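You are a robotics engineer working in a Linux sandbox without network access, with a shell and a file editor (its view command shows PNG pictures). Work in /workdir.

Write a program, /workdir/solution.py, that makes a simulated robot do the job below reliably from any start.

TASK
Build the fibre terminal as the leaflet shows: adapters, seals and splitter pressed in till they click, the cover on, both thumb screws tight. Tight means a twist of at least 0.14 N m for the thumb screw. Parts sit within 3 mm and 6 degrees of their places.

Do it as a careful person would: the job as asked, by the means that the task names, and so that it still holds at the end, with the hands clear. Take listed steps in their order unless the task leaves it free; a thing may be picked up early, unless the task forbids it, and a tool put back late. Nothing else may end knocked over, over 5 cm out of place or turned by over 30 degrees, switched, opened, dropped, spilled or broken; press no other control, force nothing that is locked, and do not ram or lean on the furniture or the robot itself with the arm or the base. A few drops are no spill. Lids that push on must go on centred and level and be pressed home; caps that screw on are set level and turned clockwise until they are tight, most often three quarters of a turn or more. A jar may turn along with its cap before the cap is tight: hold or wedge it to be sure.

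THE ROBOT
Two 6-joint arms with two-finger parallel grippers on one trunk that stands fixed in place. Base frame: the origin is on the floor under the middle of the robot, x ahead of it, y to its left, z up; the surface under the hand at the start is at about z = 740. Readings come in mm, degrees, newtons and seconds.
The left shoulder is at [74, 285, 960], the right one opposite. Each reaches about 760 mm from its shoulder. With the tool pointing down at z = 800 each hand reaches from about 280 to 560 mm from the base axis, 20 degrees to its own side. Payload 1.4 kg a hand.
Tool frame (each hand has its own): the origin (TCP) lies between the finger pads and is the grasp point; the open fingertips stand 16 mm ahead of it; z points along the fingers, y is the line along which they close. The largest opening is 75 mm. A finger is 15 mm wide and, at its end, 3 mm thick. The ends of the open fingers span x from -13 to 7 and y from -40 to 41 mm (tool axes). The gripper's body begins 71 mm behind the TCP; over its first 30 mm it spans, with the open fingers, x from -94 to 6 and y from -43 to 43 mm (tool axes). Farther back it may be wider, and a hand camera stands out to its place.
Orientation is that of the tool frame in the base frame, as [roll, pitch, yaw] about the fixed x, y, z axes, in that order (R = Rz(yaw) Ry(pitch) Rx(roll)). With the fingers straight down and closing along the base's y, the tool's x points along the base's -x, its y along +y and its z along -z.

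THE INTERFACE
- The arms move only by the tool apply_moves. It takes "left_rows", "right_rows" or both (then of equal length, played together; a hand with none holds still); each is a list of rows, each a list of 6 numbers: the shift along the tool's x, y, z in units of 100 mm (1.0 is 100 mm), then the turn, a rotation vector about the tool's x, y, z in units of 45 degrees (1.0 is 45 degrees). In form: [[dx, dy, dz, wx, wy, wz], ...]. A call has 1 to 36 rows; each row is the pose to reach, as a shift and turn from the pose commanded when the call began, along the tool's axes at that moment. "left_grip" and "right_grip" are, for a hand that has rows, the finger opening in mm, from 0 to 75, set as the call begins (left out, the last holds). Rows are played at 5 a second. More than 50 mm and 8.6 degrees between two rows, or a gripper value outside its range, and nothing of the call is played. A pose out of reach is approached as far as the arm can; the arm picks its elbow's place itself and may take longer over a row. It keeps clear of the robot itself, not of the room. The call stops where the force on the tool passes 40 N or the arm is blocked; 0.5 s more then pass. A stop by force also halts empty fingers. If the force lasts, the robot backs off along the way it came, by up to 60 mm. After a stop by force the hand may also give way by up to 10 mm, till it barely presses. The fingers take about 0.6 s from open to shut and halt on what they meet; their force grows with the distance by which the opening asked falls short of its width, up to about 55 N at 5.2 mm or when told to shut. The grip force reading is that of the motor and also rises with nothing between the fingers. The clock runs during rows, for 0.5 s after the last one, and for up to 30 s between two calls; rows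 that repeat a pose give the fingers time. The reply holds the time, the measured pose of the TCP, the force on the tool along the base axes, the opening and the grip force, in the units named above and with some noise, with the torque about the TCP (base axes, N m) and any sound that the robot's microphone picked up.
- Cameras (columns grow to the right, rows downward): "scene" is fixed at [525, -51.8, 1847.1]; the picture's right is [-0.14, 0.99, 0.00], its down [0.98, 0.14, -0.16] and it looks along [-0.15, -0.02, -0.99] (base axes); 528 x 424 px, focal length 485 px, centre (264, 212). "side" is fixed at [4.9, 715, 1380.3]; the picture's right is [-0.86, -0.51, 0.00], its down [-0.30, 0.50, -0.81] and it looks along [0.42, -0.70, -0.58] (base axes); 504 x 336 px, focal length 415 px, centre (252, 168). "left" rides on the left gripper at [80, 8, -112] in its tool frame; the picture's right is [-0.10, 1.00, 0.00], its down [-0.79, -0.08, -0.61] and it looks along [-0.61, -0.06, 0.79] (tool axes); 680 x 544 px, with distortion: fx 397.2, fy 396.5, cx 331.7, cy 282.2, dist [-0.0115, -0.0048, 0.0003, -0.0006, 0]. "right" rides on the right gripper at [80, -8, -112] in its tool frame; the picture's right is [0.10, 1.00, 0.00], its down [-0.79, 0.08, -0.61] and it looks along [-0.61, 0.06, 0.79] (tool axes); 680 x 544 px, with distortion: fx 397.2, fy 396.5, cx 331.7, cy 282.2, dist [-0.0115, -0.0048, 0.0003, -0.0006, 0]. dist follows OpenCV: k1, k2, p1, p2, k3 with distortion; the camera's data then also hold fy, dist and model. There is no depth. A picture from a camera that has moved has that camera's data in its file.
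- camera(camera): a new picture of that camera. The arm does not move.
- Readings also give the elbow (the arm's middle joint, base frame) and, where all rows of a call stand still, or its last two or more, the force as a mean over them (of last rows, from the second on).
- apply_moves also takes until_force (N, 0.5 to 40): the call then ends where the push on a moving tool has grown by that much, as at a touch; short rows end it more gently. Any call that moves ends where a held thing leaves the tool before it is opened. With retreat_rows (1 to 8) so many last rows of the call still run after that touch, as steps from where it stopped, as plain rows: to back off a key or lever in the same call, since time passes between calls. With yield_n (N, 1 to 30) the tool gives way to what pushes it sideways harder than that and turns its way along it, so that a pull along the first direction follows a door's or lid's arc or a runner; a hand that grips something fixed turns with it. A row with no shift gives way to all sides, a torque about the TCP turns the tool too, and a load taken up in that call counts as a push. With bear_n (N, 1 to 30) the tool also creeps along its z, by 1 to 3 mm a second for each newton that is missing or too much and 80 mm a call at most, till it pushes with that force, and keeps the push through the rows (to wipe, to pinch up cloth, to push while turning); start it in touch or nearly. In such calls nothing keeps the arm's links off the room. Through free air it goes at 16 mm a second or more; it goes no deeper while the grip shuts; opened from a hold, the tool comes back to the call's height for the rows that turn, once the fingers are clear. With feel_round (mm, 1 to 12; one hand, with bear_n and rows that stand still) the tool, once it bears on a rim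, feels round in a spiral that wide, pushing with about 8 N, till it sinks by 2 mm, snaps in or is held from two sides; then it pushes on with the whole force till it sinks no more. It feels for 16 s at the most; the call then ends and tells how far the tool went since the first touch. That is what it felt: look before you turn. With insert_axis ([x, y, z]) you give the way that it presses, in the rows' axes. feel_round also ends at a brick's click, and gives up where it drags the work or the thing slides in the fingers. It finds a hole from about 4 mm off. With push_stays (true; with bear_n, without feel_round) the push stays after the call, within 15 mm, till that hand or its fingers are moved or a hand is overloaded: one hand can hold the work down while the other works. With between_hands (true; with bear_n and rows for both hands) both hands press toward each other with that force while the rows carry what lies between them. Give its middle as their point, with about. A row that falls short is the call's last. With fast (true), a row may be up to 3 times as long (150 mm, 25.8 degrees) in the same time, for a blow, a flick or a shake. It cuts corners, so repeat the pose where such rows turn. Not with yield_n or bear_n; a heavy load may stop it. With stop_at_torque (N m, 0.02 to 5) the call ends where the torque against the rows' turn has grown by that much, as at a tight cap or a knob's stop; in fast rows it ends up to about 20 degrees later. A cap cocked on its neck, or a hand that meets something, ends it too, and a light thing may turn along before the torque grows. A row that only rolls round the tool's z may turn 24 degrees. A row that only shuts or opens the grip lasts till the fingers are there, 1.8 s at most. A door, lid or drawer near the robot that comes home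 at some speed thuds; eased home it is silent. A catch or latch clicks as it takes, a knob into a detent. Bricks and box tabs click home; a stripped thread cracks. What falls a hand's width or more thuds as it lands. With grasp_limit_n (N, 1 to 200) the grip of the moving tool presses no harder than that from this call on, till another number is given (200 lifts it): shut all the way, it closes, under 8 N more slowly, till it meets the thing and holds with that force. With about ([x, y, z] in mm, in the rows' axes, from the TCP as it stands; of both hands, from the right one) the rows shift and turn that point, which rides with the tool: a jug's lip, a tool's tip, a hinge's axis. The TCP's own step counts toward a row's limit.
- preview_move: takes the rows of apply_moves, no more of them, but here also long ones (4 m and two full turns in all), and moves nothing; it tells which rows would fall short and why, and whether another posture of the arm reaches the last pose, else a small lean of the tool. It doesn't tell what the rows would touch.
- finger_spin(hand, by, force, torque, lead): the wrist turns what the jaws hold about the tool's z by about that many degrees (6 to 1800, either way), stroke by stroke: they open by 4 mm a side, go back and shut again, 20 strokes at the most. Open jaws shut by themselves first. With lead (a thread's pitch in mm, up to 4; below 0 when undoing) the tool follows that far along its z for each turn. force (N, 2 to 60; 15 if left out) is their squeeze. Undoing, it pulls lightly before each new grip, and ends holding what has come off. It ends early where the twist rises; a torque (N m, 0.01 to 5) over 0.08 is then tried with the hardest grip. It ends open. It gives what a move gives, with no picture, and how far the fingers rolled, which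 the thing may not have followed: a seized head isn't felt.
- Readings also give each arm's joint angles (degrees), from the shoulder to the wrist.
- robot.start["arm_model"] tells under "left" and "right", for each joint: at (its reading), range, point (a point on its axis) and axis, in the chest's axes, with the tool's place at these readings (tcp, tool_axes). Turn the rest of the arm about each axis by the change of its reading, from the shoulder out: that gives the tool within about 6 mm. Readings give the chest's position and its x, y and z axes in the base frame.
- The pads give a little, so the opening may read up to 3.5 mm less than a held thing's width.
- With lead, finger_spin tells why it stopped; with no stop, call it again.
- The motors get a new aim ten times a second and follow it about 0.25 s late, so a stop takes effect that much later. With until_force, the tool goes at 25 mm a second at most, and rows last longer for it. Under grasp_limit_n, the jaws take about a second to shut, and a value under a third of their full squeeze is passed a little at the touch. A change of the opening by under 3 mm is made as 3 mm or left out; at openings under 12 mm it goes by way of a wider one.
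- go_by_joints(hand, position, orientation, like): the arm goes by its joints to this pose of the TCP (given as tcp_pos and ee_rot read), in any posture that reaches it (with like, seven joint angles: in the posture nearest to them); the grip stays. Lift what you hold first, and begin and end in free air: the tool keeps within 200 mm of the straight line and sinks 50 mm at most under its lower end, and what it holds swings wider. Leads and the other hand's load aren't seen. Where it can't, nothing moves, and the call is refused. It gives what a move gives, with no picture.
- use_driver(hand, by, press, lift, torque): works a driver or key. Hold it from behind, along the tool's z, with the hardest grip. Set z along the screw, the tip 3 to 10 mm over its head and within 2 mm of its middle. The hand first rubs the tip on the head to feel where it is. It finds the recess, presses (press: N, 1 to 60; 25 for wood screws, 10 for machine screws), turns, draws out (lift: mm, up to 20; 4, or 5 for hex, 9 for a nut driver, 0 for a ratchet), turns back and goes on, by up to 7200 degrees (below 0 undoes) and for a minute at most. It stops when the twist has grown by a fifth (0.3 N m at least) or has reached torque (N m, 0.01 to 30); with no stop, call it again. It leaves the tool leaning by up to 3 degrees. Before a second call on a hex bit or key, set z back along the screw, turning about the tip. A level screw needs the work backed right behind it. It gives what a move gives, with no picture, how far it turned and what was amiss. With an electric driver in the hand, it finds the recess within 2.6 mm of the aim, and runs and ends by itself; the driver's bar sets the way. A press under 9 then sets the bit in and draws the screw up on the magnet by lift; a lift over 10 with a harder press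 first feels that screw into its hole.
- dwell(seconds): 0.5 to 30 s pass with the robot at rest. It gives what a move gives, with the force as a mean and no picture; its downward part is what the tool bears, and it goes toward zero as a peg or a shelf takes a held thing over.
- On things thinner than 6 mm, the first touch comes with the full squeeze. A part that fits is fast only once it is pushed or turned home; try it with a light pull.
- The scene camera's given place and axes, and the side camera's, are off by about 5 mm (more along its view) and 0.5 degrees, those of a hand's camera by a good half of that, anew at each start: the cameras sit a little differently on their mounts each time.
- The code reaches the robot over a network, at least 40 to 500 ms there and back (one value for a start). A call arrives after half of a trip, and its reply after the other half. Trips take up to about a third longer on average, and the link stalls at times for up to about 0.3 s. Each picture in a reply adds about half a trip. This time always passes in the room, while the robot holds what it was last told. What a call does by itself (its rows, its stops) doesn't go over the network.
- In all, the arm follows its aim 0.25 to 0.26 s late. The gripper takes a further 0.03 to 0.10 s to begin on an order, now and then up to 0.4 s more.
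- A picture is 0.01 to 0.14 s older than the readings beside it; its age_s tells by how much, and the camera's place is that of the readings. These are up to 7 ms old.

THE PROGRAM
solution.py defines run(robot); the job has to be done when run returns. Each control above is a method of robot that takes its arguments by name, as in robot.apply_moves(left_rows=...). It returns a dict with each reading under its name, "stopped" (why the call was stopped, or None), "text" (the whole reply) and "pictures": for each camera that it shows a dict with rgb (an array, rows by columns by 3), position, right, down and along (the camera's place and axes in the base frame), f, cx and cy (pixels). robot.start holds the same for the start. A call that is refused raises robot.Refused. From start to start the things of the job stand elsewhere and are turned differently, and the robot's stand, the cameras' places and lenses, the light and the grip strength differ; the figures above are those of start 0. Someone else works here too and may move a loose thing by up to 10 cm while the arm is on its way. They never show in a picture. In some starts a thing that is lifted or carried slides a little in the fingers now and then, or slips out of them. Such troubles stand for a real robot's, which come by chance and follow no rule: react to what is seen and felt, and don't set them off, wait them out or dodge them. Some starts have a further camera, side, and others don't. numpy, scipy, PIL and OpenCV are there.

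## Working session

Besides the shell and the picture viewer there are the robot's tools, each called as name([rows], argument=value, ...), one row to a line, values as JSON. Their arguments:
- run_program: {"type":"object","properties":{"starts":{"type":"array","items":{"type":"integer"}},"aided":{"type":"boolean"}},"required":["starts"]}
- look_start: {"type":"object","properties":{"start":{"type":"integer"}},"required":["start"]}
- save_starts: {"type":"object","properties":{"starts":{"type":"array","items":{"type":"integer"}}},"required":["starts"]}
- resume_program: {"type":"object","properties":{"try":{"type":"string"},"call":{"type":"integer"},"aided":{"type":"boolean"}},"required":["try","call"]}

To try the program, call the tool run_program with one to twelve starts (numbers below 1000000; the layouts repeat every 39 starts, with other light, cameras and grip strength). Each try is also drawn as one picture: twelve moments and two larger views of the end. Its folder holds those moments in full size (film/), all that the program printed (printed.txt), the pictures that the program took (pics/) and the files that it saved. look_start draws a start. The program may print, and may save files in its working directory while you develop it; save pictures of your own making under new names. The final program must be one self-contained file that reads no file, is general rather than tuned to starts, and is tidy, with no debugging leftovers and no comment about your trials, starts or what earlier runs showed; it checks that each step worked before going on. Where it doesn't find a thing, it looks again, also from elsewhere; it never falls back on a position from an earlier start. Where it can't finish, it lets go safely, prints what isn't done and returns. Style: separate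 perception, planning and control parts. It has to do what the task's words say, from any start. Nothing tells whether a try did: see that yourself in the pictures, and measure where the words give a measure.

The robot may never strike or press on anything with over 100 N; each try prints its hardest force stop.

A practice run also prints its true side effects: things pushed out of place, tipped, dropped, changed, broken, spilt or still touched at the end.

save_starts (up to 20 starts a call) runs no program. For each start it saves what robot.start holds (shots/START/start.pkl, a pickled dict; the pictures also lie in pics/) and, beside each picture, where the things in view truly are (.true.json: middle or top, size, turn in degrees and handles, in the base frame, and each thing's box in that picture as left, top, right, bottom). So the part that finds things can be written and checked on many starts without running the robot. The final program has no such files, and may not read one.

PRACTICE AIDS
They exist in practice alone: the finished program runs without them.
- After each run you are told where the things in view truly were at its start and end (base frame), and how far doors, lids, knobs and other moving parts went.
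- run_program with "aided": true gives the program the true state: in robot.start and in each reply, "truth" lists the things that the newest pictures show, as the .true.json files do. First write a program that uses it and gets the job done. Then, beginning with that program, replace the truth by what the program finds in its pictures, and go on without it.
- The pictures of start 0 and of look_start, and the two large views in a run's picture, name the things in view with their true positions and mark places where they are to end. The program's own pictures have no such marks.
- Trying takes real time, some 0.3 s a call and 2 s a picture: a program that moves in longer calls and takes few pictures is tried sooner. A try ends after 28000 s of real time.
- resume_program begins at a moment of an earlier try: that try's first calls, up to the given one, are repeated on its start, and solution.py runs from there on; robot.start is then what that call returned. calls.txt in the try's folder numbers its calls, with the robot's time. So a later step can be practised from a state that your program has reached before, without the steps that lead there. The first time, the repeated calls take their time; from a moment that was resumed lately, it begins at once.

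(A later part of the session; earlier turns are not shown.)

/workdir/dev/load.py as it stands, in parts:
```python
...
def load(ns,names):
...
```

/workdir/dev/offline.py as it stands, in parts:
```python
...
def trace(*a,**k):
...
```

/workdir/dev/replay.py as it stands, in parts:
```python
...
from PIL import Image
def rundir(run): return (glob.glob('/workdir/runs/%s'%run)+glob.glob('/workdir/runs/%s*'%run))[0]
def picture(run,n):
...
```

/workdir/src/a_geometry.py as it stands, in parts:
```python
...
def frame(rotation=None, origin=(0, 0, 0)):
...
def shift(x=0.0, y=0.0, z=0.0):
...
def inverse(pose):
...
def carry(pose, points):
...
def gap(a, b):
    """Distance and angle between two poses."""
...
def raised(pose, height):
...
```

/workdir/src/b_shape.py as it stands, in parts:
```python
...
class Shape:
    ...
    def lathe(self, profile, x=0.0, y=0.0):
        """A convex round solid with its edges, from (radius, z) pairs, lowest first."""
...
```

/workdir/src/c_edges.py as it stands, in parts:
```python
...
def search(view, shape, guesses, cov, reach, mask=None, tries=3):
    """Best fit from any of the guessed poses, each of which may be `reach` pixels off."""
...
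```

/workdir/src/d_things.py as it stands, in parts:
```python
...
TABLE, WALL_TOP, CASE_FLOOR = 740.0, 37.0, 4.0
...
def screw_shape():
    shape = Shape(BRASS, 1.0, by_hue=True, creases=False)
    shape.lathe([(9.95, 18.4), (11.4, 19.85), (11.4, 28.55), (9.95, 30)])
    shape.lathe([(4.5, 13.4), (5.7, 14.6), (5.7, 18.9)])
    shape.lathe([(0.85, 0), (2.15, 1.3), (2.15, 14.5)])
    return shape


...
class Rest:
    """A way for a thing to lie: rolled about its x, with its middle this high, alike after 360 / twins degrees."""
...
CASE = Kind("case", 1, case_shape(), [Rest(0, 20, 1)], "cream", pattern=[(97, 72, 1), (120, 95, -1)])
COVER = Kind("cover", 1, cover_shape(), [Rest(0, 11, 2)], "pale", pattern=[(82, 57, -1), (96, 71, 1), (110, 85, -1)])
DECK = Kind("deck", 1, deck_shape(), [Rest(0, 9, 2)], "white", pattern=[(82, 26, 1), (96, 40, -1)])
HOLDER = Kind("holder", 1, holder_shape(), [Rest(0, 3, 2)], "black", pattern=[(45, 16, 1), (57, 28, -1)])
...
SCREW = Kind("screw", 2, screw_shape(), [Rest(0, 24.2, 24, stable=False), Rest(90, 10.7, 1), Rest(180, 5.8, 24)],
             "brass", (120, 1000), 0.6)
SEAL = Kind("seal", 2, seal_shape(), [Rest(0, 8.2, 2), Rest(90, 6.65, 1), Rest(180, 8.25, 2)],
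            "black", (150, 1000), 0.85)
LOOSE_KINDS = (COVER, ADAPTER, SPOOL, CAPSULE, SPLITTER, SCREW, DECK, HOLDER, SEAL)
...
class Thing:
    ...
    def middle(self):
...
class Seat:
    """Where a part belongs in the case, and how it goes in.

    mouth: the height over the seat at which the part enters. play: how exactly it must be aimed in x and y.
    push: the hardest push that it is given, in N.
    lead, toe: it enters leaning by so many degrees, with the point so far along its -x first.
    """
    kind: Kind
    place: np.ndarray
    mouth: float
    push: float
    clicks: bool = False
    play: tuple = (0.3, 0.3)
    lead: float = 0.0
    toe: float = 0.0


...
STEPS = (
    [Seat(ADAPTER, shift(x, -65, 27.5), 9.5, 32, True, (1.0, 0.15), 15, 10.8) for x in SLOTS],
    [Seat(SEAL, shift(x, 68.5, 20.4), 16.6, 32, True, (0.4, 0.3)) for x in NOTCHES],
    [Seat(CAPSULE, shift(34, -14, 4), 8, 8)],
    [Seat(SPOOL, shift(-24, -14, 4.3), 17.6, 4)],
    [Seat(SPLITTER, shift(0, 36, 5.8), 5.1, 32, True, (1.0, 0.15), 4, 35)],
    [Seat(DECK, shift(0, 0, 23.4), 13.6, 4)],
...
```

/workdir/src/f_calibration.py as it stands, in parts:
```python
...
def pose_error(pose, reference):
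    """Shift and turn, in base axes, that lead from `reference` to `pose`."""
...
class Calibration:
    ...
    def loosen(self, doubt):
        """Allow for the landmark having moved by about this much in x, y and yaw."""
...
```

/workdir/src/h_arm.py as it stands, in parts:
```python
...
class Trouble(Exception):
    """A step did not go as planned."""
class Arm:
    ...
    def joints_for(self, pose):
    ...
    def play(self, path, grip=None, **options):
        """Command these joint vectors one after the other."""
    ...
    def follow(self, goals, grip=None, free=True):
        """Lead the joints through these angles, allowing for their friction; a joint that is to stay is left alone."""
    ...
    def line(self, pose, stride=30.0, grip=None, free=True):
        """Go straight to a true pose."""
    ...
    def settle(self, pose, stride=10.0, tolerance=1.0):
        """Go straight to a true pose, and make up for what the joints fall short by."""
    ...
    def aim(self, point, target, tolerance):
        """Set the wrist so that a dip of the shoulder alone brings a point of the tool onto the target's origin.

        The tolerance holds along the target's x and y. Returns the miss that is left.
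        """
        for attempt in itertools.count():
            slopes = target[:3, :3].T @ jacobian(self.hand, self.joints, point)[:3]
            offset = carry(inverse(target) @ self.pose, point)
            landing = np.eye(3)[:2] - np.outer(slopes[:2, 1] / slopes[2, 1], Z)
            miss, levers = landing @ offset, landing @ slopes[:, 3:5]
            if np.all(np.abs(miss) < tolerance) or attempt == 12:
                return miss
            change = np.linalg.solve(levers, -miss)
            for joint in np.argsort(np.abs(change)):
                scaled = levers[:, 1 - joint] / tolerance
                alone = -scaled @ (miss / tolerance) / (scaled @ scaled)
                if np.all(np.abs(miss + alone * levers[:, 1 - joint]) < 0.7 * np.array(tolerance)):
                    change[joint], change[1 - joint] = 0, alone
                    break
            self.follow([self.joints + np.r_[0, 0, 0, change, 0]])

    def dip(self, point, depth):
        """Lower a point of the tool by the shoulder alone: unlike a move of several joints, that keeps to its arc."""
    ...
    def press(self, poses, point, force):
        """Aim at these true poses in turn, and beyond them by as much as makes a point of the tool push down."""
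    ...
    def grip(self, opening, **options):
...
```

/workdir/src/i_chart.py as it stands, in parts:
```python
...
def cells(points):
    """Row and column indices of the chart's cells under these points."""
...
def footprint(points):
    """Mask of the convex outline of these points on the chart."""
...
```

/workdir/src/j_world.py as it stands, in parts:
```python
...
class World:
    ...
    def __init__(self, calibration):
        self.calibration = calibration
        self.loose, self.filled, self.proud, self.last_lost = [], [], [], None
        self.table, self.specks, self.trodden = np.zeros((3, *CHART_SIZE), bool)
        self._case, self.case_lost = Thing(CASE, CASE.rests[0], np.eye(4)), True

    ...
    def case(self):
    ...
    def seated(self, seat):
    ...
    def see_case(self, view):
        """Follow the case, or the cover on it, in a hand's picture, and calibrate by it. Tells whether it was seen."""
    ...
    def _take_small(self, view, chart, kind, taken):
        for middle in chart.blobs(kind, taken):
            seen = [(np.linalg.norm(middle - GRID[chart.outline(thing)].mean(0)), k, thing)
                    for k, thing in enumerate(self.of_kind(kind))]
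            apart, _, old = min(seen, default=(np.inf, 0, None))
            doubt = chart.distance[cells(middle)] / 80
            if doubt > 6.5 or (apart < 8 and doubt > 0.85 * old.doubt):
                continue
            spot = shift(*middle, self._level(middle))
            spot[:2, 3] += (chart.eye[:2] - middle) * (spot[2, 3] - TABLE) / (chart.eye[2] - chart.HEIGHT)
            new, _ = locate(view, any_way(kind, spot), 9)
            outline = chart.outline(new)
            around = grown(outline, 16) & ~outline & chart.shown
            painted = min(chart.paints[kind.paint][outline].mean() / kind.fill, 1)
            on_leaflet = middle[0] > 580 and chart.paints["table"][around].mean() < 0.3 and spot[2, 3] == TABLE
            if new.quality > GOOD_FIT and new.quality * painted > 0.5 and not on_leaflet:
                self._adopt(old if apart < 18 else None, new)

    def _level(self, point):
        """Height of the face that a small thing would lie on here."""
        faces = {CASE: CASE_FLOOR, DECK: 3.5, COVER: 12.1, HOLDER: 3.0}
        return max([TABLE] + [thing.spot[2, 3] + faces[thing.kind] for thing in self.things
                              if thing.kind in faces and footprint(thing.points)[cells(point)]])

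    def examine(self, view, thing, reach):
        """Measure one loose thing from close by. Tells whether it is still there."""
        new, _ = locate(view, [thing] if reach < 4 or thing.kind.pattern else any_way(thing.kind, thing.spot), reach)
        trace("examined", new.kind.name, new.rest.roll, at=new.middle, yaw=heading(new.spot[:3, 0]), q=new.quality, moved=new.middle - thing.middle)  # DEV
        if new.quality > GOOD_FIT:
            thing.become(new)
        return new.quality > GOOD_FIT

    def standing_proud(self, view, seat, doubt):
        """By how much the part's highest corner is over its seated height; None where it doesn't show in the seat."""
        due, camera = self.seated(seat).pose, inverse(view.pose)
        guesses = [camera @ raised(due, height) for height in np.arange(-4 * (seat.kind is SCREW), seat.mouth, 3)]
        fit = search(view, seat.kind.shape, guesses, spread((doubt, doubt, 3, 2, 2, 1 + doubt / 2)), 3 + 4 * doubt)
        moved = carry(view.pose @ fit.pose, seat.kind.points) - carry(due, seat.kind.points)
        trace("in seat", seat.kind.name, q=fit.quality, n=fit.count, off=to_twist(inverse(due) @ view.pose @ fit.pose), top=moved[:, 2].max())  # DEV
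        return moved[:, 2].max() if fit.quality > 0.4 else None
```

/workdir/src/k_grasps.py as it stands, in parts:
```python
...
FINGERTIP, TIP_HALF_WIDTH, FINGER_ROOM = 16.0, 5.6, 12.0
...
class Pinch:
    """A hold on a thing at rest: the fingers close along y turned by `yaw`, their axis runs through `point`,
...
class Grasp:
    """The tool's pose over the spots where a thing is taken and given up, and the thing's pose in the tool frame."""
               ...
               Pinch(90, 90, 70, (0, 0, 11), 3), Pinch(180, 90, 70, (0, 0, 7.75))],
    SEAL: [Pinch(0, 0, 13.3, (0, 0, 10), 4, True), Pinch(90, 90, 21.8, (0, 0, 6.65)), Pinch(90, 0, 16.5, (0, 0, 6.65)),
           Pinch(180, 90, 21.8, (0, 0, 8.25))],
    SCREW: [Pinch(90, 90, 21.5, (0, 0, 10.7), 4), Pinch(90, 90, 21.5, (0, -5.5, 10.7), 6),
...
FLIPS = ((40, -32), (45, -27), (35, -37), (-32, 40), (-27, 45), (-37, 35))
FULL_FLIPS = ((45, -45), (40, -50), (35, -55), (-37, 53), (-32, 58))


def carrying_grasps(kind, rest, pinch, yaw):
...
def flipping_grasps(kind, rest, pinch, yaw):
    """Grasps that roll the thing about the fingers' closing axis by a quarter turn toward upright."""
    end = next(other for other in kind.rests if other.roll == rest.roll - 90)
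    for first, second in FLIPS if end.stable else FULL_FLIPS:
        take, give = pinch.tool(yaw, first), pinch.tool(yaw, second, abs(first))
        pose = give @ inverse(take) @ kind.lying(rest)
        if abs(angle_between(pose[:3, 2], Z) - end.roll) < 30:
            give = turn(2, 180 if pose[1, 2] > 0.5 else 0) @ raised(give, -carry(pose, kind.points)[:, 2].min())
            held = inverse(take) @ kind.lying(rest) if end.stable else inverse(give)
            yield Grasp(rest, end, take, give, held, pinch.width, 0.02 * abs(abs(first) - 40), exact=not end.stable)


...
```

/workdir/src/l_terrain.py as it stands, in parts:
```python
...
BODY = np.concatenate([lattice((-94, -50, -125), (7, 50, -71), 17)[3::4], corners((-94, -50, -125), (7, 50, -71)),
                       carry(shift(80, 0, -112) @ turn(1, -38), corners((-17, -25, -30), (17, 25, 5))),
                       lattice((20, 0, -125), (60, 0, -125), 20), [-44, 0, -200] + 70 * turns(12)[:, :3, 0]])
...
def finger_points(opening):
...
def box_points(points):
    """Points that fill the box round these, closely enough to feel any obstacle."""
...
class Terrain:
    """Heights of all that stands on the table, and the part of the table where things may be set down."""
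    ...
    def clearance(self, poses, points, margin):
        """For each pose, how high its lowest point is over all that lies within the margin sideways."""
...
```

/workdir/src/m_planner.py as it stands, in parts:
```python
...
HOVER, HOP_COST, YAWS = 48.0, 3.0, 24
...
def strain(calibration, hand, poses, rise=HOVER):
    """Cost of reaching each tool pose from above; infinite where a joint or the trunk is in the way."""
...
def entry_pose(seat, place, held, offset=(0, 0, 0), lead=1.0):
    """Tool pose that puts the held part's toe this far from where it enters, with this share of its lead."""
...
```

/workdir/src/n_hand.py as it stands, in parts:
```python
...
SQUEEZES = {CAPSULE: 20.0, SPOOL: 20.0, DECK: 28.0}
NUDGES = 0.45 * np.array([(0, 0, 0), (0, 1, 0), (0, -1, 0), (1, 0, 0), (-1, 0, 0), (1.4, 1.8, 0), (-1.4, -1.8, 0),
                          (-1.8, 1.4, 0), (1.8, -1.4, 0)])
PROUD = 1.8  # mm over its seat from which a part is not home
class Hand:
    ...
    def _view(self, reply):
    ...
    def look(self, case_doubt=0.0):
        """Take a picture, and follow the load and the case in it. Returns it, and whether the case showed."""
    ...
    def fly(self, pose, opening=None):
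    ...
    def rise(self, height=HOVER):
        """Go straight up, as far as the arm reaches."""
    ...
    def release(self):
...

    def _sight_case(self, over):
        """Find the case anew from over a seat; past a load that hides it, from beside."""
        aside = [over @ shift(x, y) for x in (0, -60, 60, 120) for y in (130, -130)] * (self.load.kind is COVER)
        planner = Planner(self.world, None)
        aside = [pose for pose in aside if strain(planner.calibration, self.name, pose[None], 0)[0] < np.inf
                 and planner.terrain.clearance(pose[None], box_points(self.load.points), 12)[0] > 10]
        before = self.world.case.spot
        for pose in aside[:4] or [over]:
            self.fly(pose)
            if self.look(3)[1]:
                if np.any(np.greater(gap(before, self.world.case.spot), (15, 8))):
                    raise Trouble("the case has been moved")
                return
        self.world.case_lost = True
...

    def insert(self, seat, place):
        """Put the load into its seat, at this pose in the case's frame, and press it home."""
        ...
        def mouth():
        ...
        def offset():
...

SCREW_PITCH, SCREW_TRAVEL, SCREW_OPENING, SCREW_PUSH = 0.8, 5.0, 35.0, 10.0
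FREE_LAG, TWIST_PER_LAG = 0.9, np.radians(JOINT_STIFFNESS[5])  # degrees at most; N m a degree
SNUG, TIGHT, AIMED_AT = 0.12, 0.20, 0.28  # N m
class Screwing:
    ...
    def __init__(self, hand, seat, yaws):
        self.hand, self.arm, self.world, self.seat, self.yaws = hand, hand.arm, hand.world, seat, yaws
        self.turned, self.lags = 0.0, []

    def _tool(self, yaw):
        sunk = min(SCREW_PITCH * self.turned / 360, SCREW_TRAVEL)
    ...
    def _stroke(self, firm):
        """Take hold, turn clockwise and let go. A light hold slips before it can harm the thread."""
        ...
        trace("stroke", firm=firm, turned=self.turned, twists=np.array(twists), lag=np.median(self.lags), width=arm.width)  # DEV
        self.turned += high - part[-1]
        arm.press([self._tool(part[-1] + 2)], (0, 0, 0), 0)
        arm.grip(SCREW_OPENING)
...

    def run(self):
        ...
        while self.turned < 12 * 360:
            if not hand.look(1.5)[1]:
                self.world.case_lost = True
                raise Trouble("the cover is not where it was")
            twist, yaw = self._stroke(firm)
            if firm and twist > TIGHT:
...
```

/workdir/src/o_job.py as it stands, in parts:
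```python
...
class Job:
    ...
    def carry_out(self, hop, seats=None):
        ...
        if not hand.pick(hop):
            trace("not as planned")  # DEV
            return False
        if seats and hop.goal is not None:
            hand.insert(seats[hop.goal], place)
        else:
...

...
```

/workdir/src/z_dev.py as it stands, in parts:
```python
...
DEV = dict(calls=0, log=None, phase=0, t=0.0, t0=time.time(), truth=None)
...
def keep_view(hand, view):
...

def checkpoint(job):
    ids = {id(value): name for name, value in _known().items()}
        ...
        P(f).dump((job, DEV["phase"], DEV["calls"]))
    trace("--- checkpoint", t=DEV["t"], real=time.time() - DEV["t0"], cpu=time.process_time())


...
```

```bash
cd /workdir; python - <<'E'
import re
def sub(p,a,b,n=1):
    s=open(p).read(); assert s.count(a)>=1,(p,a); open(p,'w').write(s.replace(a,b) if n==0 else s.replace(a,b,n))
p='src/d_things.py'
sub(p,"[Rest(0, 8.2, 2), Rest(90, 6.65, 1), Rest(180, 8.25, 2)],\n            \"black\"","[Rest(0, 8.2, 2), Rest(90, 6.65, 1)], \"black\"")
sub(p,"shape.lathe([(9.95, 18.4), (11.4, 19.85), (11.4, 28.55), (9.95, 30)])","shape.lathe([(9.95, 18.4), (11.2, 19.65), (11.2, 28.75), (9.95, 30)])")
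sub(p,'''    mouth: the height over the seat at which the part enters. play: how exactly it must be aimed in x and y.
''','''    mouth: the height over the seat at which the part enters. play: by how much it may miss it in x and y.
''')
sub(p,"    play: tuple = (0.3, 0.3)","    play: tuple = (1.1, 1.1)")
sub(p,"9.5, 32, True, (1.0, 0.15), 15, 10.8)","9.5, 32, True, (2.0, 0.42), 15, 10.8)")
sub(p,"16.6, 32, True, (0.4, 0.3))","16.6, 32, True, (2.0, 0.8), 20, 7)")
sub(p,"5.1, 32, True, (1.0, 0.15), 4, 35)","5.1, 32, True, (2.0, 0.42), 4, 35)")
p='src/k_grasps.py'
sub(p,"Pinch(90, 0, 16.5, (0, 0, 6.65)),\n           Pinch(180, 90, 21.8, (0, 0, 8.25))],","Pinch(90, 0, 16.5, (0, 0, 6.65))],")
sub(p,"""            yield Grasp(rest, end, take, give, held, pinch.width, 0.02 * abs(abs(first) - 40), exact=not end.stable)""",
"""            cost = 0.02 * abs(abs(first) - 40) + SIDE_ON_COST * (first < 0 and not end.stable)
            yield Grasp(rest, end, take, give, held, pinch.width, cost, exact=not end.stable)""")
sub(p,"(-37, 53), (-32, 58))\n","(-37, 53), (-32, 58))\nSIDE_ON_COST = 9.0  # a camera that sees a screw from the side can't tell well whether it is over its hole\n")
p='src/h_arm.py'
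sub(p,"""            landing = np.eye(3)""","""            if offset[2] < 2 and attempt < 12:
                self.dip(point, offset[2] - 4.5)
                continue
            landing = np.eye(3)""")
sub(p,"or attempt == 12:","or attempt >= 12:")
p='src/j_world.py'
sub(p,"""            spot = shift(*middle, self._level(middle))
            spot[:2, 3] += (chart.eye[:2] - middle) * (spot[2, 3] - TABLE) / (chart.eye[2] - chart.HEIGHT)
""","""            spot = self._spot_behind(chart, middle)
""")
s=open(p).read();a=s.index("    def _level(");b=s.index("    def examine(")
s=s[:a]+'''    def _spot_behind(self, chart, point):
        """Where a small thing lies that shows at this point of the chart: on the highest face along the line of sight."""
        faces, spot = {CASE: CASE_FLOOR, DECK: 3.5, COVER: 12.1, HOLDER: 3.0}, np.r_[point, TABLE]
        for thing in self.things:
            if thing.kind in faces:
                level = thing.spot[2, 3] + faces[thing.kind]
                place = point + (chart.eye[:2] - point) * (level - TABLE) / (chart.eye[2] - chart.HEIGHT)
                if level > spot[2] and footprint(thing.points)[cells(place)]:
                    spot = np.r_[place, level]
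        return shift(*spot)

'''+s[b:]
open(p,'w').write(s)

p='src/n_hand.py';s=open(p).read()
a=s.index("NUDGES = ");b=s.index("PROUD = ");s=s[:a]+s[b:]
a=s.index("    def _sight_case(");b=s.index("SCREW_PITCH,")
s=s[:a]+'''    def sight_case(self, poses, doubt=3.0):
        """Find the case anew from the first of these poses that shows it."""
        before = self.world.case.spot
        for pose in poses:
            self.fly(pose)
            if self.look(doubt)[1]:
                if np.any(np.greater(gap(before, self.world.case.spot), (15, 8))):
                    raise Trouble("the case has been moved")
                return
        self.world.case_lost = True
        raise Trouble("the case is not where it was")

    def lookouts(self, pose):
        """Poses beside this one that the hand can take with what it holds."""
        poses = np.array([pose @ shift(x, y) for x in (0, -60, 60, 120) for y in (130, -130)])
        points = np.concatenate([BODY, finger_points(75), *([box_points(self.load.points)] if self.load else [])])
        return poses[(strain(self.world.calibration, self.name, poses, 0) < np.inf)
                     & (Terrain(self.world).clearance(poses, points, 12) > 10)]

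    def bear_on(self, pose, point, forces, enough):
        """Push a point of the tool down ever harder, till it is enough; then ease off."""
        for force in forces:
            try:
                self.arm.press([pose], point, force)
            except Trouble:
                break
            trace("press", force=force, off=pose_error(self.arm.pose, pose)[:3], read=self.arm.reply[self.name + "_force"], heard=self.arm.reply.get("heard"))  # DEV
            if enough(force):
                break
        self.arm.press([pose], point, 0)

    def confirm(self, seat, clicked):
        """Check by eye that a part which was let go sits in its seat."""
        world = self.world
        for pose in (None, *self.lookouts(self.arm.pose)[:2]):
            if pose is not None:
                self.fly(pose)
            view = self._view(self.robot.camera(camera=self.name))
            keep_view(self, view)  # DEV
            world.calibration.loosen((3, 3, 2))
            case_seen = seat.kind is not COVER and world.see_case(view)
            proud = world.standing_proud(view, seat, 0.5 if case_seen else 3)
            if proud is not None or clicked:
                break
        else:
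            world.last_lost = world.seated(seat).middle[:2]
            raise Trouble(f"the {seat.kind.name} does not show in its seat")
        world.filled.append(seat)
        if not clicked and (seat.clicks or proud > PROUD):
            world.proud.append(seat)
        if seat.kind is COVER:
            world.see_case(view)

    def push_home(self, seat, pose):
        """Press on a part that stands in its seat with the shut fingertips, whose pose is given in the case's frame."""
        arm, world, clicks = self.arm, self.world, self.arm.clicks
        self.fly(raised(world.case.spot @ pose, HOVER), 0)
        self.sight_case([raised(world.case.spot @ pose, HOVER)])
        arm.settle(raised(world.case.spot @ pose, seat.mouth + 4))
        arm.line(world.case.spot @ pose, 4, free=False)
        self.bear_on(world.case.spot @ pose, (0, 0, FINGERTIP), np.arange(4, max(seat.push, 20) + 1, 4),
                     lambda _: arm.clicks > clicks)
        self.rise()
        arm.grip(50)
        world.filled.remove(seat)
        world.proud.remove(seat)
        self.confirm(seat, arm.clicks > clicks)


# Where a mouth is tried, in units of its play.
TAPS = np.array([(0, 0), (0, 1.1), (0, -1.1), (1, 0.55), (-1, -0.55), (1, -0.55), (-1, 0.55), (0, 2.2), (0, -2.2),
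                 (2, 0), (-2, 0), (1.2, 1.7), (-1.2, -1.7), (1.2, -1.7), (-1.2, 1.7)])
FLEX = 0.2  # mm by which a tool that bears on something reads lower for each newton


class Insertion:
    """Puts a hand's load into its seat, at a pose in the case's frame: taps till the part sinks in, then presses."""

    def __init__(self, hand, seat, place):
        self.hand, self.arm, self.world, self.load = hand, hand.arm, hand.world, hand.load
        self.seat, self.place, self.clicks = seat, place, hand.arm.clicks
        self.sink = 5.0 if seat.toe else min(seat.mouth, 8.0)

    def _tool(self, offset, lead=1.0):
        return entry_pose(self.seat, self.world.case.spot @ self.place, self.load.pose, offset, lead)

    @property
    def _mouth(self):
        return self.world.case.spot @ self.place @ shift(-self.seat.toe, 0, self.seat.mouth)

    @property
    def _toe(self):
        return carry(self.load.pose, (-self.seat.toe, 0, 0))

    @property
    def _offset(self):
        return carry(inverse(self._mouth) @ self.arm.pose, self._toe)

    @property
    def _clicked(self):
        return self.arm.clicks > self.clicks

    def _tap(self, x, y, case_doubt):
        """Dip the toe at this point of the mouth. Tells whether it seems to have gone in."""
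        self.arm.line(self._tool((x, y, 6)), 8)
        self.hand.look(case_doubt)
        miss = self.arm.aim(self._toe, self._mouth @ shift(x, y), 0.35 * np.array(self.seat.play))
        before = self._offset  # DEV
        self.arm.dip(self._toe, self._offset[2] + self.sink)
        trace("tap", nudge=(x, y), miss=miss, before=before, after=self._offset)  # DEV
        return self._offset[2] < -0.47 * self.sink and abs(self._offset[1] - y) < 2.5

    def _straighten(self):
        """Slide the toe up to its side of the mouth, and set the part level."""
        x, y, _ = self._offset
        for poses in ([self._tool((x - along, y, -self.sink)) for along in (1.7, 3.3, 5)],
                      [self._tool((x - 5, y, -self.sink), lead) for lead in (0.8, 0.6, 0.4, 0.2, 0)]):
            self.arm.follow([self.arm.joints_for(pose) for pose in poses], free=False)

    def _press(self):
        """Go down for as long as the part follows, and push. Tells whether the part is in."""
        seat, (x, y, height) = self.seat, self._offset

        def entered(force):
            return self._clicked or self._offset[2] + FLEX * force < -0.55 * seat.mouth

        while True:
            aim = max(height - 7, -seat.mouth)
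            self.arm.line(self._tool((x, y, aim), 0), 4, free=False)
            before, height = height, self._offset[2]
            if aim == -seat.mouth or height > (before + aim) / 2:
                break
        self.hand.bear_on(self._tool((x, y, aim), 0), self.load.pose[:3, 3], np.arange(4, seat.push + 1, 4),
                          lambda force: self._clicked or (force >= 16 and not entered(force)))
        trace("pressed", offset=self._offset + seat.mouth * Z, clicked=self._clicked, entered=entered(1))  # DEV
        return entered(1)

    def run(self):
        hand, seat, start, case_doubt = self.hand, self.seat, np.array([2.2 * bool(self.seat.toe), 0]), 0.5
        over = self._tool((*start, 40))
        hand.sight_case([*hand.lookouts(over)[:4], over] if seat.kind is COVER else [over])
        hand.fly(self._tool((*start, 40)))
        self.arm.line(self._tool((*start, 14)), 12)
        for x, y in start + TAPS * seat.play:
            sunk = self._tap(x, y, case_doubt)
            if sunk and seat.toe:
                self._straighten()
            if sunk and self._press():
                hand.release()
                return hand.confirm(seat, self._clicked)
            case_doubt = 2.0 if sunk else 0.5
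            hand.rise(10 - min(self._offset[2], 0))
        raise Trouble(f"the {seat.kind.name} does not enter its seat")


'''+s[b:]
s=s.replace('''            if not hand.look(1.5)[1]:
                self.world.case_lost = True
                raise Trouble("the cover is not where it was")
''','''            if not hand.look(1.5)[1]:
                self.world.case_lost = True
                raise Trouble("the cover is not where it was")
''')
open(p,'w').write(s)
sub('src/o_job.py',"hand.insert(seats[hop.goal], place)","Insertion(hand, seats[hop.goal], place).run()")
E
python build.py dev 031_start0 553
```

```text
dev 2629 lines
```

resume_program(try="031_start0", call=553, aided=true)

```text
start 0: the program ran to its end; ended at 1606 s after 281 calls; force stops 0; side effects: none; picture: runs/032_start0/film.png
truly, at the start (base frame, mm): terminal case middle [476.0, -23.0, 758.0], turned 175.0 degrees; slack spool middle [583.0, -327.0, 749.0], turned 158.0 degrees; desiccant capsule middle [274.0, -118.0, 749.0], turned -65.0 degrees; splice deck middle [279.0, 275.0, 746.0], turned 86.0 degrees; terminal cover middle [506.0, 254.0, 757.0], turned -104.0 degrees; flanged adapter middle [299.0, -274.0, 745.0], turned 168.0 degrees; flanged adapter middle [522.0, -203.0, 745.0], turned -5.0 degrees; flanged adapter middle [566.0, -261.0, 745.0], turned -109.0 degrees; flanged adapter middle [353.0, -139.0, 745.0], turned -11.0 degrees; cable seal middle [381.0, -417.0, 746.0], turned -51.0 degrees; cable seal middle [443.0, -137.0, 746.0], turned 3.0 degrees; splitter cassette middle [445.0, -207.0, 748.0], turned -162.0 degrees; thumb screw middle [342.0, -215.0, 750.0], turned 26.0 degrees; thumb screw middle [314.0, 42.0, 750.0],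 turned 162.0 degrees; screw holder middle [280.0, -40.0, 749.0], turned -90.0 degrees
truly, at the end (base frame, mm): terminal case middle [374.0, 12.0, 758.0], turned -88.0 degrees; slack spool middle [359.0, 35.0, 753.0], turned -45.0 degrees; desiccant capsule middle [361.0, -23.0, 753.0], turned -178.0 degrees; splice deck middle [373.0, 12.0, 769.0], turned 92.0 degrees; terminal cover middle [373.0, 11.0, 787.0], turned 92.0 degrees; flanged adapter middle [308.0, 27.0, 772.0], turned -88.0 degrees; flanged adapter middle [309.0, -9.0, 772.0], turned 92.0 degrees; flanged adapter middle [311.0, -45.0, 772.0], turned 92.0 degrees; flanged adapter middle [307.0, 63.0, 772.0], turned 92.0 degrees; cable seal middle [440.0, 74.0, 768.0], turned -87.0 degrees; cable seal middle [444.0, -45.0, 768.0], turned -88.0 degrees; splitter cassette middle [409.0, 13.0, 752.0], turned -88.0 degrees; thumb screw middle [376.0, -56.0, 786.0], turned -130.0 degrees; thumb screw middle [371.0, 80.0, 783.0], turned -42.0 degrees
Giving up: the cover is not where it was.
Not done: tighten a screw
```

```bash
cd /workdir; awk '$1+0>=553' runs/032_start0/log.txt | grep -v -E "^[0-9]+ (--- |saw)" | sed -E 's/ +/ /g; s/\[ /[/g; s/ \]/]/g' | cut -c1-165 | head -110
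```

```text
553 === PHASE assemble
553 HOP screw left cost=0.1 at=[338.1 170.23 751.02] rolls=[90 0] tilt=35.0 askew=False goal=0 to=[379.96 85.48]
555 case v555 quality=0.97 n=86 doubt=1.73 off=[0.99 1.49 0.08 0.14 0.12 -0.08]
555 examined screw 90 at=[338.77 170.82 750.92] yaw=-45.58 q=0.89 moved=[0.68 0.58 -0.1]
558 examined screw 90 at=[340.19 171.29 750.67] yaw=-44.95 q=0.9 moved=[1.42 0.48 -0.25]
560 gripped screw width=20.5 due=21.5 off=[-0.53 -0.39 -0.33 -0.03 -0.23 0.08]
562 held screw v562 q=0.95 off=[-0.28 -0.05 0.46 0. 0.42 0.01] seen=[-0.37 -0.07 0.59 0.03 0.4 0.04]
562 case v562 quality=0.97 n=86 doubt=1.06 off=[-0.36 0.49 -0.51 0.2 0.18 -0.01]
564 held screw v564 q=0.93 off=[-0.28 -0.05 0.46 0. 0.42 0.01] seen=[-0.15 -0.06 -0.07 -0. -0.13 -0.]
564 case v564 quality=0.98 n=158 doubt=4.49 off=[-0.63 -0.09 1.22 -0.53 -0.07 -0.11]
568 held screw v568 q=0.93 off=[-0.28 -0.05 0.46 0. 0.42 0.01] seen=[0.51 0.02 0.11 -0.02 1.69 -0.03]
568 case v568 quality=0.89 n=147 doubt=1.02 off=[-0.63 0.5 -0.07 -0.27 0.05 0.07]
571 tap nudge=[0. 0.] miss=[0.11 -0.22] before=[2.43 0.04 4.43] after=[-2.5 -0.83 -7.1]
573 press force=4 off=[1.72 0. -1.52] read=[0.1 0.2 2.8] heard=None
574 pressed offset=[-1.28 -0.47 -1.15] clicked=False entered=True
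577 case v577 quality=0.98 n=157 doubt=4.3 off=[0.34 -2.1 -0.04 -0.26 -0.02 0.41]
577 in seat screw q=0.94 n=72 off=[0.16 0.01 -3.45 -1.44 0.89 -0.] top=-3.13
577 HOP screw right cost=3.02 at=[344.26 -216.64 751.69] rolls=[90 90] tilt=0.0 askew=False goal=None to=[360. -220.]
581 examined screw 90 at=[345.06 -218.52 752.8] yaw=25.62 q=0.91 moved=[0.79 -1.88 1.11]
584 examined screw 90 at=[344.84 -218.79 753.26] yaw=25.61 q=0.9 moved=[-0.22 -0.27 0.47]
587 gripped screw width=20.5 due=21.5 off=[0.38 0.64 -0.33 -0.35 -0.1 -0.02]
589 held screw v589 q=0.77 off=[0.17 -0.12 0.38 -0. 0.47 0.2] seen=[-0.44 -0.25 1.3 -0. -0.08 0.47]
591 held screw v591 q=0.78 off=[0.17 -0.12 0.38 -0. 0.47 0.2] seen=[-0. -0.11 0.59 -0. 0.27 0.16]
596 examined screw 90 at=[358.69 -220.24 752.37] yaw=0.6 q=0.93 moved=[-1.31 -0.24 1.67]
596 HOP screw right cost=0.0 at=[358.69 -220.24 752.37] rolls=[90 0] tilt=40.0 askew=False goal=0 to=[378.82 -49.46]
598 examined screw 90 at=[358.44 -219.47 752.02] yaw=-0.04 q=0.92 moved=[-0.26 0.77 -0.35]
600 examined screw 90 at=[358.79 -220.24 752.19] yaw=0.35 q=0.91 moved=[0.36 -0.77 0.17]
604 gripped screw width=20.3 due=21.5 off=[-0.44 -0.42 -0.04 -0.21 0.25 0.04]
606 held screw v606 q=0.79 off=[-0.62 -0.15 0.32 -0. 0.02 -0.] seen=[-0.68 -0.11 0.5 -0.01 0.06 -0.01]
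608 held screw v608 q=0.94 off=[-0.62 -0.15 0.32 -0. 0.02 -0.] seen=[-1.09 -0.01 0.48 -0.08 -1.04 -0.1]
608 case v608 quality=0.97 n=142 doubt=4.49 off=[1.38 -0.86 0.91 -0.17 0.09 0.16]
612 held screw v612 q=0.95 off=[-0.62 -0.15 0.32 -0. 0.02 -0.] seen=[-0.76 -0.05 0.58 -0.07 -0.04 -0.08]
612 case v612 quality=0.88 n=111 doubt=1.03 off=[-0. 0.34 0.32 -0.14 0.04 0.03]
617 tap nudge=[0. 0.] miss=[-0.04 0.19] before=[-1.86 0.25 3.75] after=[1.03 0.21 -6.16]
619 press force=4 off=[0.86 0.08 -1.01] read=[-0.9 0.4 4.3] heard=None
620 pressed offset=[-0.3 0.1 0.09] clicked=False entered=True
623 case v623 quality=0.97 n=146 doubt=4.31 off=[0.12 0.03 0.49 -0.03 -0.03 -0.27]
623 in seat screw q=0.94 n=72 off=[-0.65 -0.04 -4.6 -1.37 -2.6 0.] top=-4.05
623 SCREW left yaws=[85.93 -149.07]
627 case v627 quality=0.93 n=109 doubt=2.55 off=[-1.63 0.63 0.18 -0.25 0.13 0.07]
636 stroke firm=False turned=0.0 twists=[0. 0.02 0.03 0.02 -0.] lag=0.38 width=20.2
640 case v640 quality=0.91 n=90 doubt=2.26 off=[2.65 -1.99 0.06 -0.16 -0.02 -0.18]
650 stroke firm=False turned=232.5 twists=[-0.02 -0.01 -0.01 0.05 0.03] lag=0.37 width=20.5
654 case v654 quality=0.92 n=95 doubt=2.18 off=[-0.28 0.25 -0.15 -0.04 0.13 0.16]
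663 stroke firm=False turned=465.0 twists=[-0.01 -0.02 -0.03 0.06 0.04] lag=0.35 width=20.6
667 case v667 quality=0.91 n=95 doubt=2.17 off=[-0.25 -1.08 0.05 0.01 0.07 0.54]
676 stroke firm=False turned=697.5 twists=[-0.03 0.01 0.06 -0.01 0.] lag=0.36 width=20.2
680 case v680 quality=0.91 n=94 doubt=2.17 off=[-0.19 -0.27 0.1 -0. -0. 0.28]
687 stroke firm=False turned=930.0 twists=[-0.02 0.01 -0. 0.07 0.03] lag=0.37 width=20.6
691 case v691 quality=0.89 n=93 doubt=2.17 off=[0.24 -0.5 -0.06 -0.04 0.05 0.08]
698 stroke firm=False turned=1162.5 twists=[0. -0.01 0. 0.03 0.04] lag=0.38 width=20.3
702 case v702 quality=0.88 n=93 doubt=2.17 off=[-0.28 0.43 -0.27 0.06 0.06 0.04]
710 stroke firm=False turned=1395.0 twists=[-0. -0.01 -0.02 -0.01 0.] lag=0.37 width=20.2
714 case v714 quality=0.91 n=93 doubt=2.17 off=[0.39 -0.48 0.26 -0.03 -0.04 0.11]
724 stroke firm=False turned=1627.5 twists=[0. -0.01 -0.02 0.03 -0.03] lag=0.37 width=20.6
728 case v728 quality=0.9 n=94 doubt=2.18 off=[-0.21 -0.96 -0.03 -0.01 -0.03 0.36]
738 stroke firm=False turned=1860.0 twists=[-0.02 -0.01 0.02 0.01 0.01] lag=0.37 width=20.5
742 case v742 quality=0.9 n=89 doubt=2.17 off=[-0.47 -0.5 -0.11 -0.01 0.12 0.65]
752 stroke firm=False turned=2092.5 twists=[0.03 0.07 0.12 0.11 0.13] lag=0.38 width=19.8
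756 case v756 quality=0.9 n=90 doubt=2.17 off=[0.29 -0.01 0.07 -0.04 -0.11 0.03]
768 stroke firm=True turned=2325.0 twists=[0.06 0.03 -0.07 0.04 0.19 0.28 0.28] lag=0.39 width=20.0
771 SCREW right yaws=[153.18 -81.82]
775 case v775 quality=0.97 n=113 doubt=2.52 off=[-1.37 -0.03 0.69 0.03 -0.09 0.33]
783 stroke firm=False turned=0.0 twists=[0. 0.02 -0.01 -0.02 0.01] lag=0.45 width=20.2
787 TROUBLE the cover is not where it was
792 case v792 quality=0.98 n=116 doubt=4.99 off=[0.08 -0.11 0.8 0.03 -0.21 0.19]
792 SCREW right yaws=[153.38 -81.62]
794 case v794 quality=0.95 n=107 doubt=2.6 off=[1.33 -0.85 0.27 -0.04 -0.1 -0.24]
804 stroke firm=False turned=0.0 twists=[0. -0.02 -0.04 -0.01 -0.04] lag=0.28 width=20.2
808 TROUBLE the cover is not where it was
813 case v813 quality=0.98 n=119 doubt=4.98 off=[0.74 -0.3 0.51 -0.02 -0.26 0.06]
813 SCREW right yaws=[153.4 -81.6]
815 case v815 quality=0.97 n=110 doubt=2.6 off=[1.52 -0.35 0.19 -0.01 -0.19 -0.34]
825 stroke firm=False turned=0.0 twists=[0. -0.01 0. -0.03 0.] lag=0.47 width=20.6
829 TROUBLE the cover is not where it was
```

```bash
cd /workdir; python - <<'E'
def sub(p,a,b,n=1):
    s=open(p).read(); assert s.count(a)>=1,(p,a); open(p,'w').write(s.replace(a,b,n))
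p='src/n_hand.py';s=open(p).read()
a=s.index("    def run(self):\n        hand, high, firm")
s=s[:a]+'''    def _find_cover(self):
        """Look at the cover from the screw's head, or from higher up where too little of it shows from there."""
        for height in (0, 30, 60):
            if height:
                self.arm.line(raised(self._tool(self.yaws[0]), height), 12)
            if self.hand.look(1.5)[1]:
                return
        self.world.case_lost = True
        raise Trouble("the cover is not where it was")

    def run(self):
        hand, high, firm = self.hand, self.yaws[0], False
        hand.sight_case([raised(self._tool(yaw), 40) for yaw in np.linspace(*self.yaws, 3)], opening=SCREW_OPENING)
        hand.fly(raised(self._tool(high), 25))
        while self.turned < 12 * 360:
            twist, yaw = self._stroke(firm)
            if firm and twist > TIGHT:
                return hand.rise(30)
            firm = twist > SNUG
            self.arm.follow([self.arm.joints_for(self._tool(back)) for back in np.arange(high, yaw, -7.5)[::-1]])
            self._find_cover()
        raise Trouble("the screw does not get tight")
'''
open(p,'w').write(s)
sub(p,"""        self.turned, self.lags = 0.0, []

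""","""        self.lags = []

    @property
    def turned(self):
        return self.world.turned.get(self.seat, 0.0)

""")
sub(p,"        self.turned += high - part[-1]\n","        self.world.turned[self.seat] = self.turned + high - part[-1]\n")
sub(p,"def sight_case(self, poses, doubt=3.0):","def sight_case(self, poses, opening=None):")
sub(p,"""            self.fly(pose)
            if self.look(doubt)[1]:""","""            self.fly(pose, opening)
            if self.look(3)[1]:""")
sub(p,"""        self.fly(raised(world.case.spot @ pose, HOVER), 0)
        self.sight_case([raised(world.case.spot @ pose, HOVER)])
""","""        self.sight_case([raised(world.case.spot @ pose, HOVER)], opening=0)
""")
sub(p,"(seat.clicks or proud > PROUD)","(seat.clicks or proud > PROUD * (3 if seat.kind is SCREW else 1))")
sub('src/j_world.py',"self.loose, self.filled, self.proud, self.last_lost = [], [], [], None","self.loose, self.filled, self.proud, self.turned, self.last_lost = [], [], [], {}, None")
sub('src/j_world.py',"np.arange(-4 * (seat.kind is SCREW), seat.mouth, 3)","np.arange(0, seat.mouth, 3)")
sub('src/z_dev.py',"cpu=time.process_time())","cpu=time.process_time(), mb=__import__('resource').getrusage(0).ru_maxrss // 1024)")
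E
python build.py dev; cat > tmp/judge.py <<'E'
"""judge.py RUNPREFIX : per start, calls, troubles, taps"""
import sys,glob,re,collections
for d in sorted(glob.glob('/workdir/runs/%s*'%sys.argv[1]),key=lambda d:int(d.split('t')[-1])):
    L=open(d+'/log.txt').read().splitlines();taps=[];kind=None
    for l in L:
        if ' HOP ' in l:
            kind=l.split()[2];taps.append([kind[:3],0 if 'goal=None' not in l or kind=='case' else -1])
        if ' tap ' in l: taps[-1][1]+=1
        if 'not as planned' in l: taps[-1][1]='x'
    last=[l for l in L if 'checkpoint' in l][-1]
    print(d.split('/')[-1],last.replace('--- checkpoint ',''),'|',' '.join('%s%s'%(k,'>' if n==-1 else n) for k,n in taps))
    for l in L:
        if re.search('TROUBLE|CRASH|re-placed|heard=(?!snap|None)',l): print('    ',l[:150])
    print('     tight:',[re.search(r'turned=(\S+).*?([-\d.]+) *\] lag',l).groups() for l in L if 'firm=True' in l])
E
```

```text
dev 2640 lines
```

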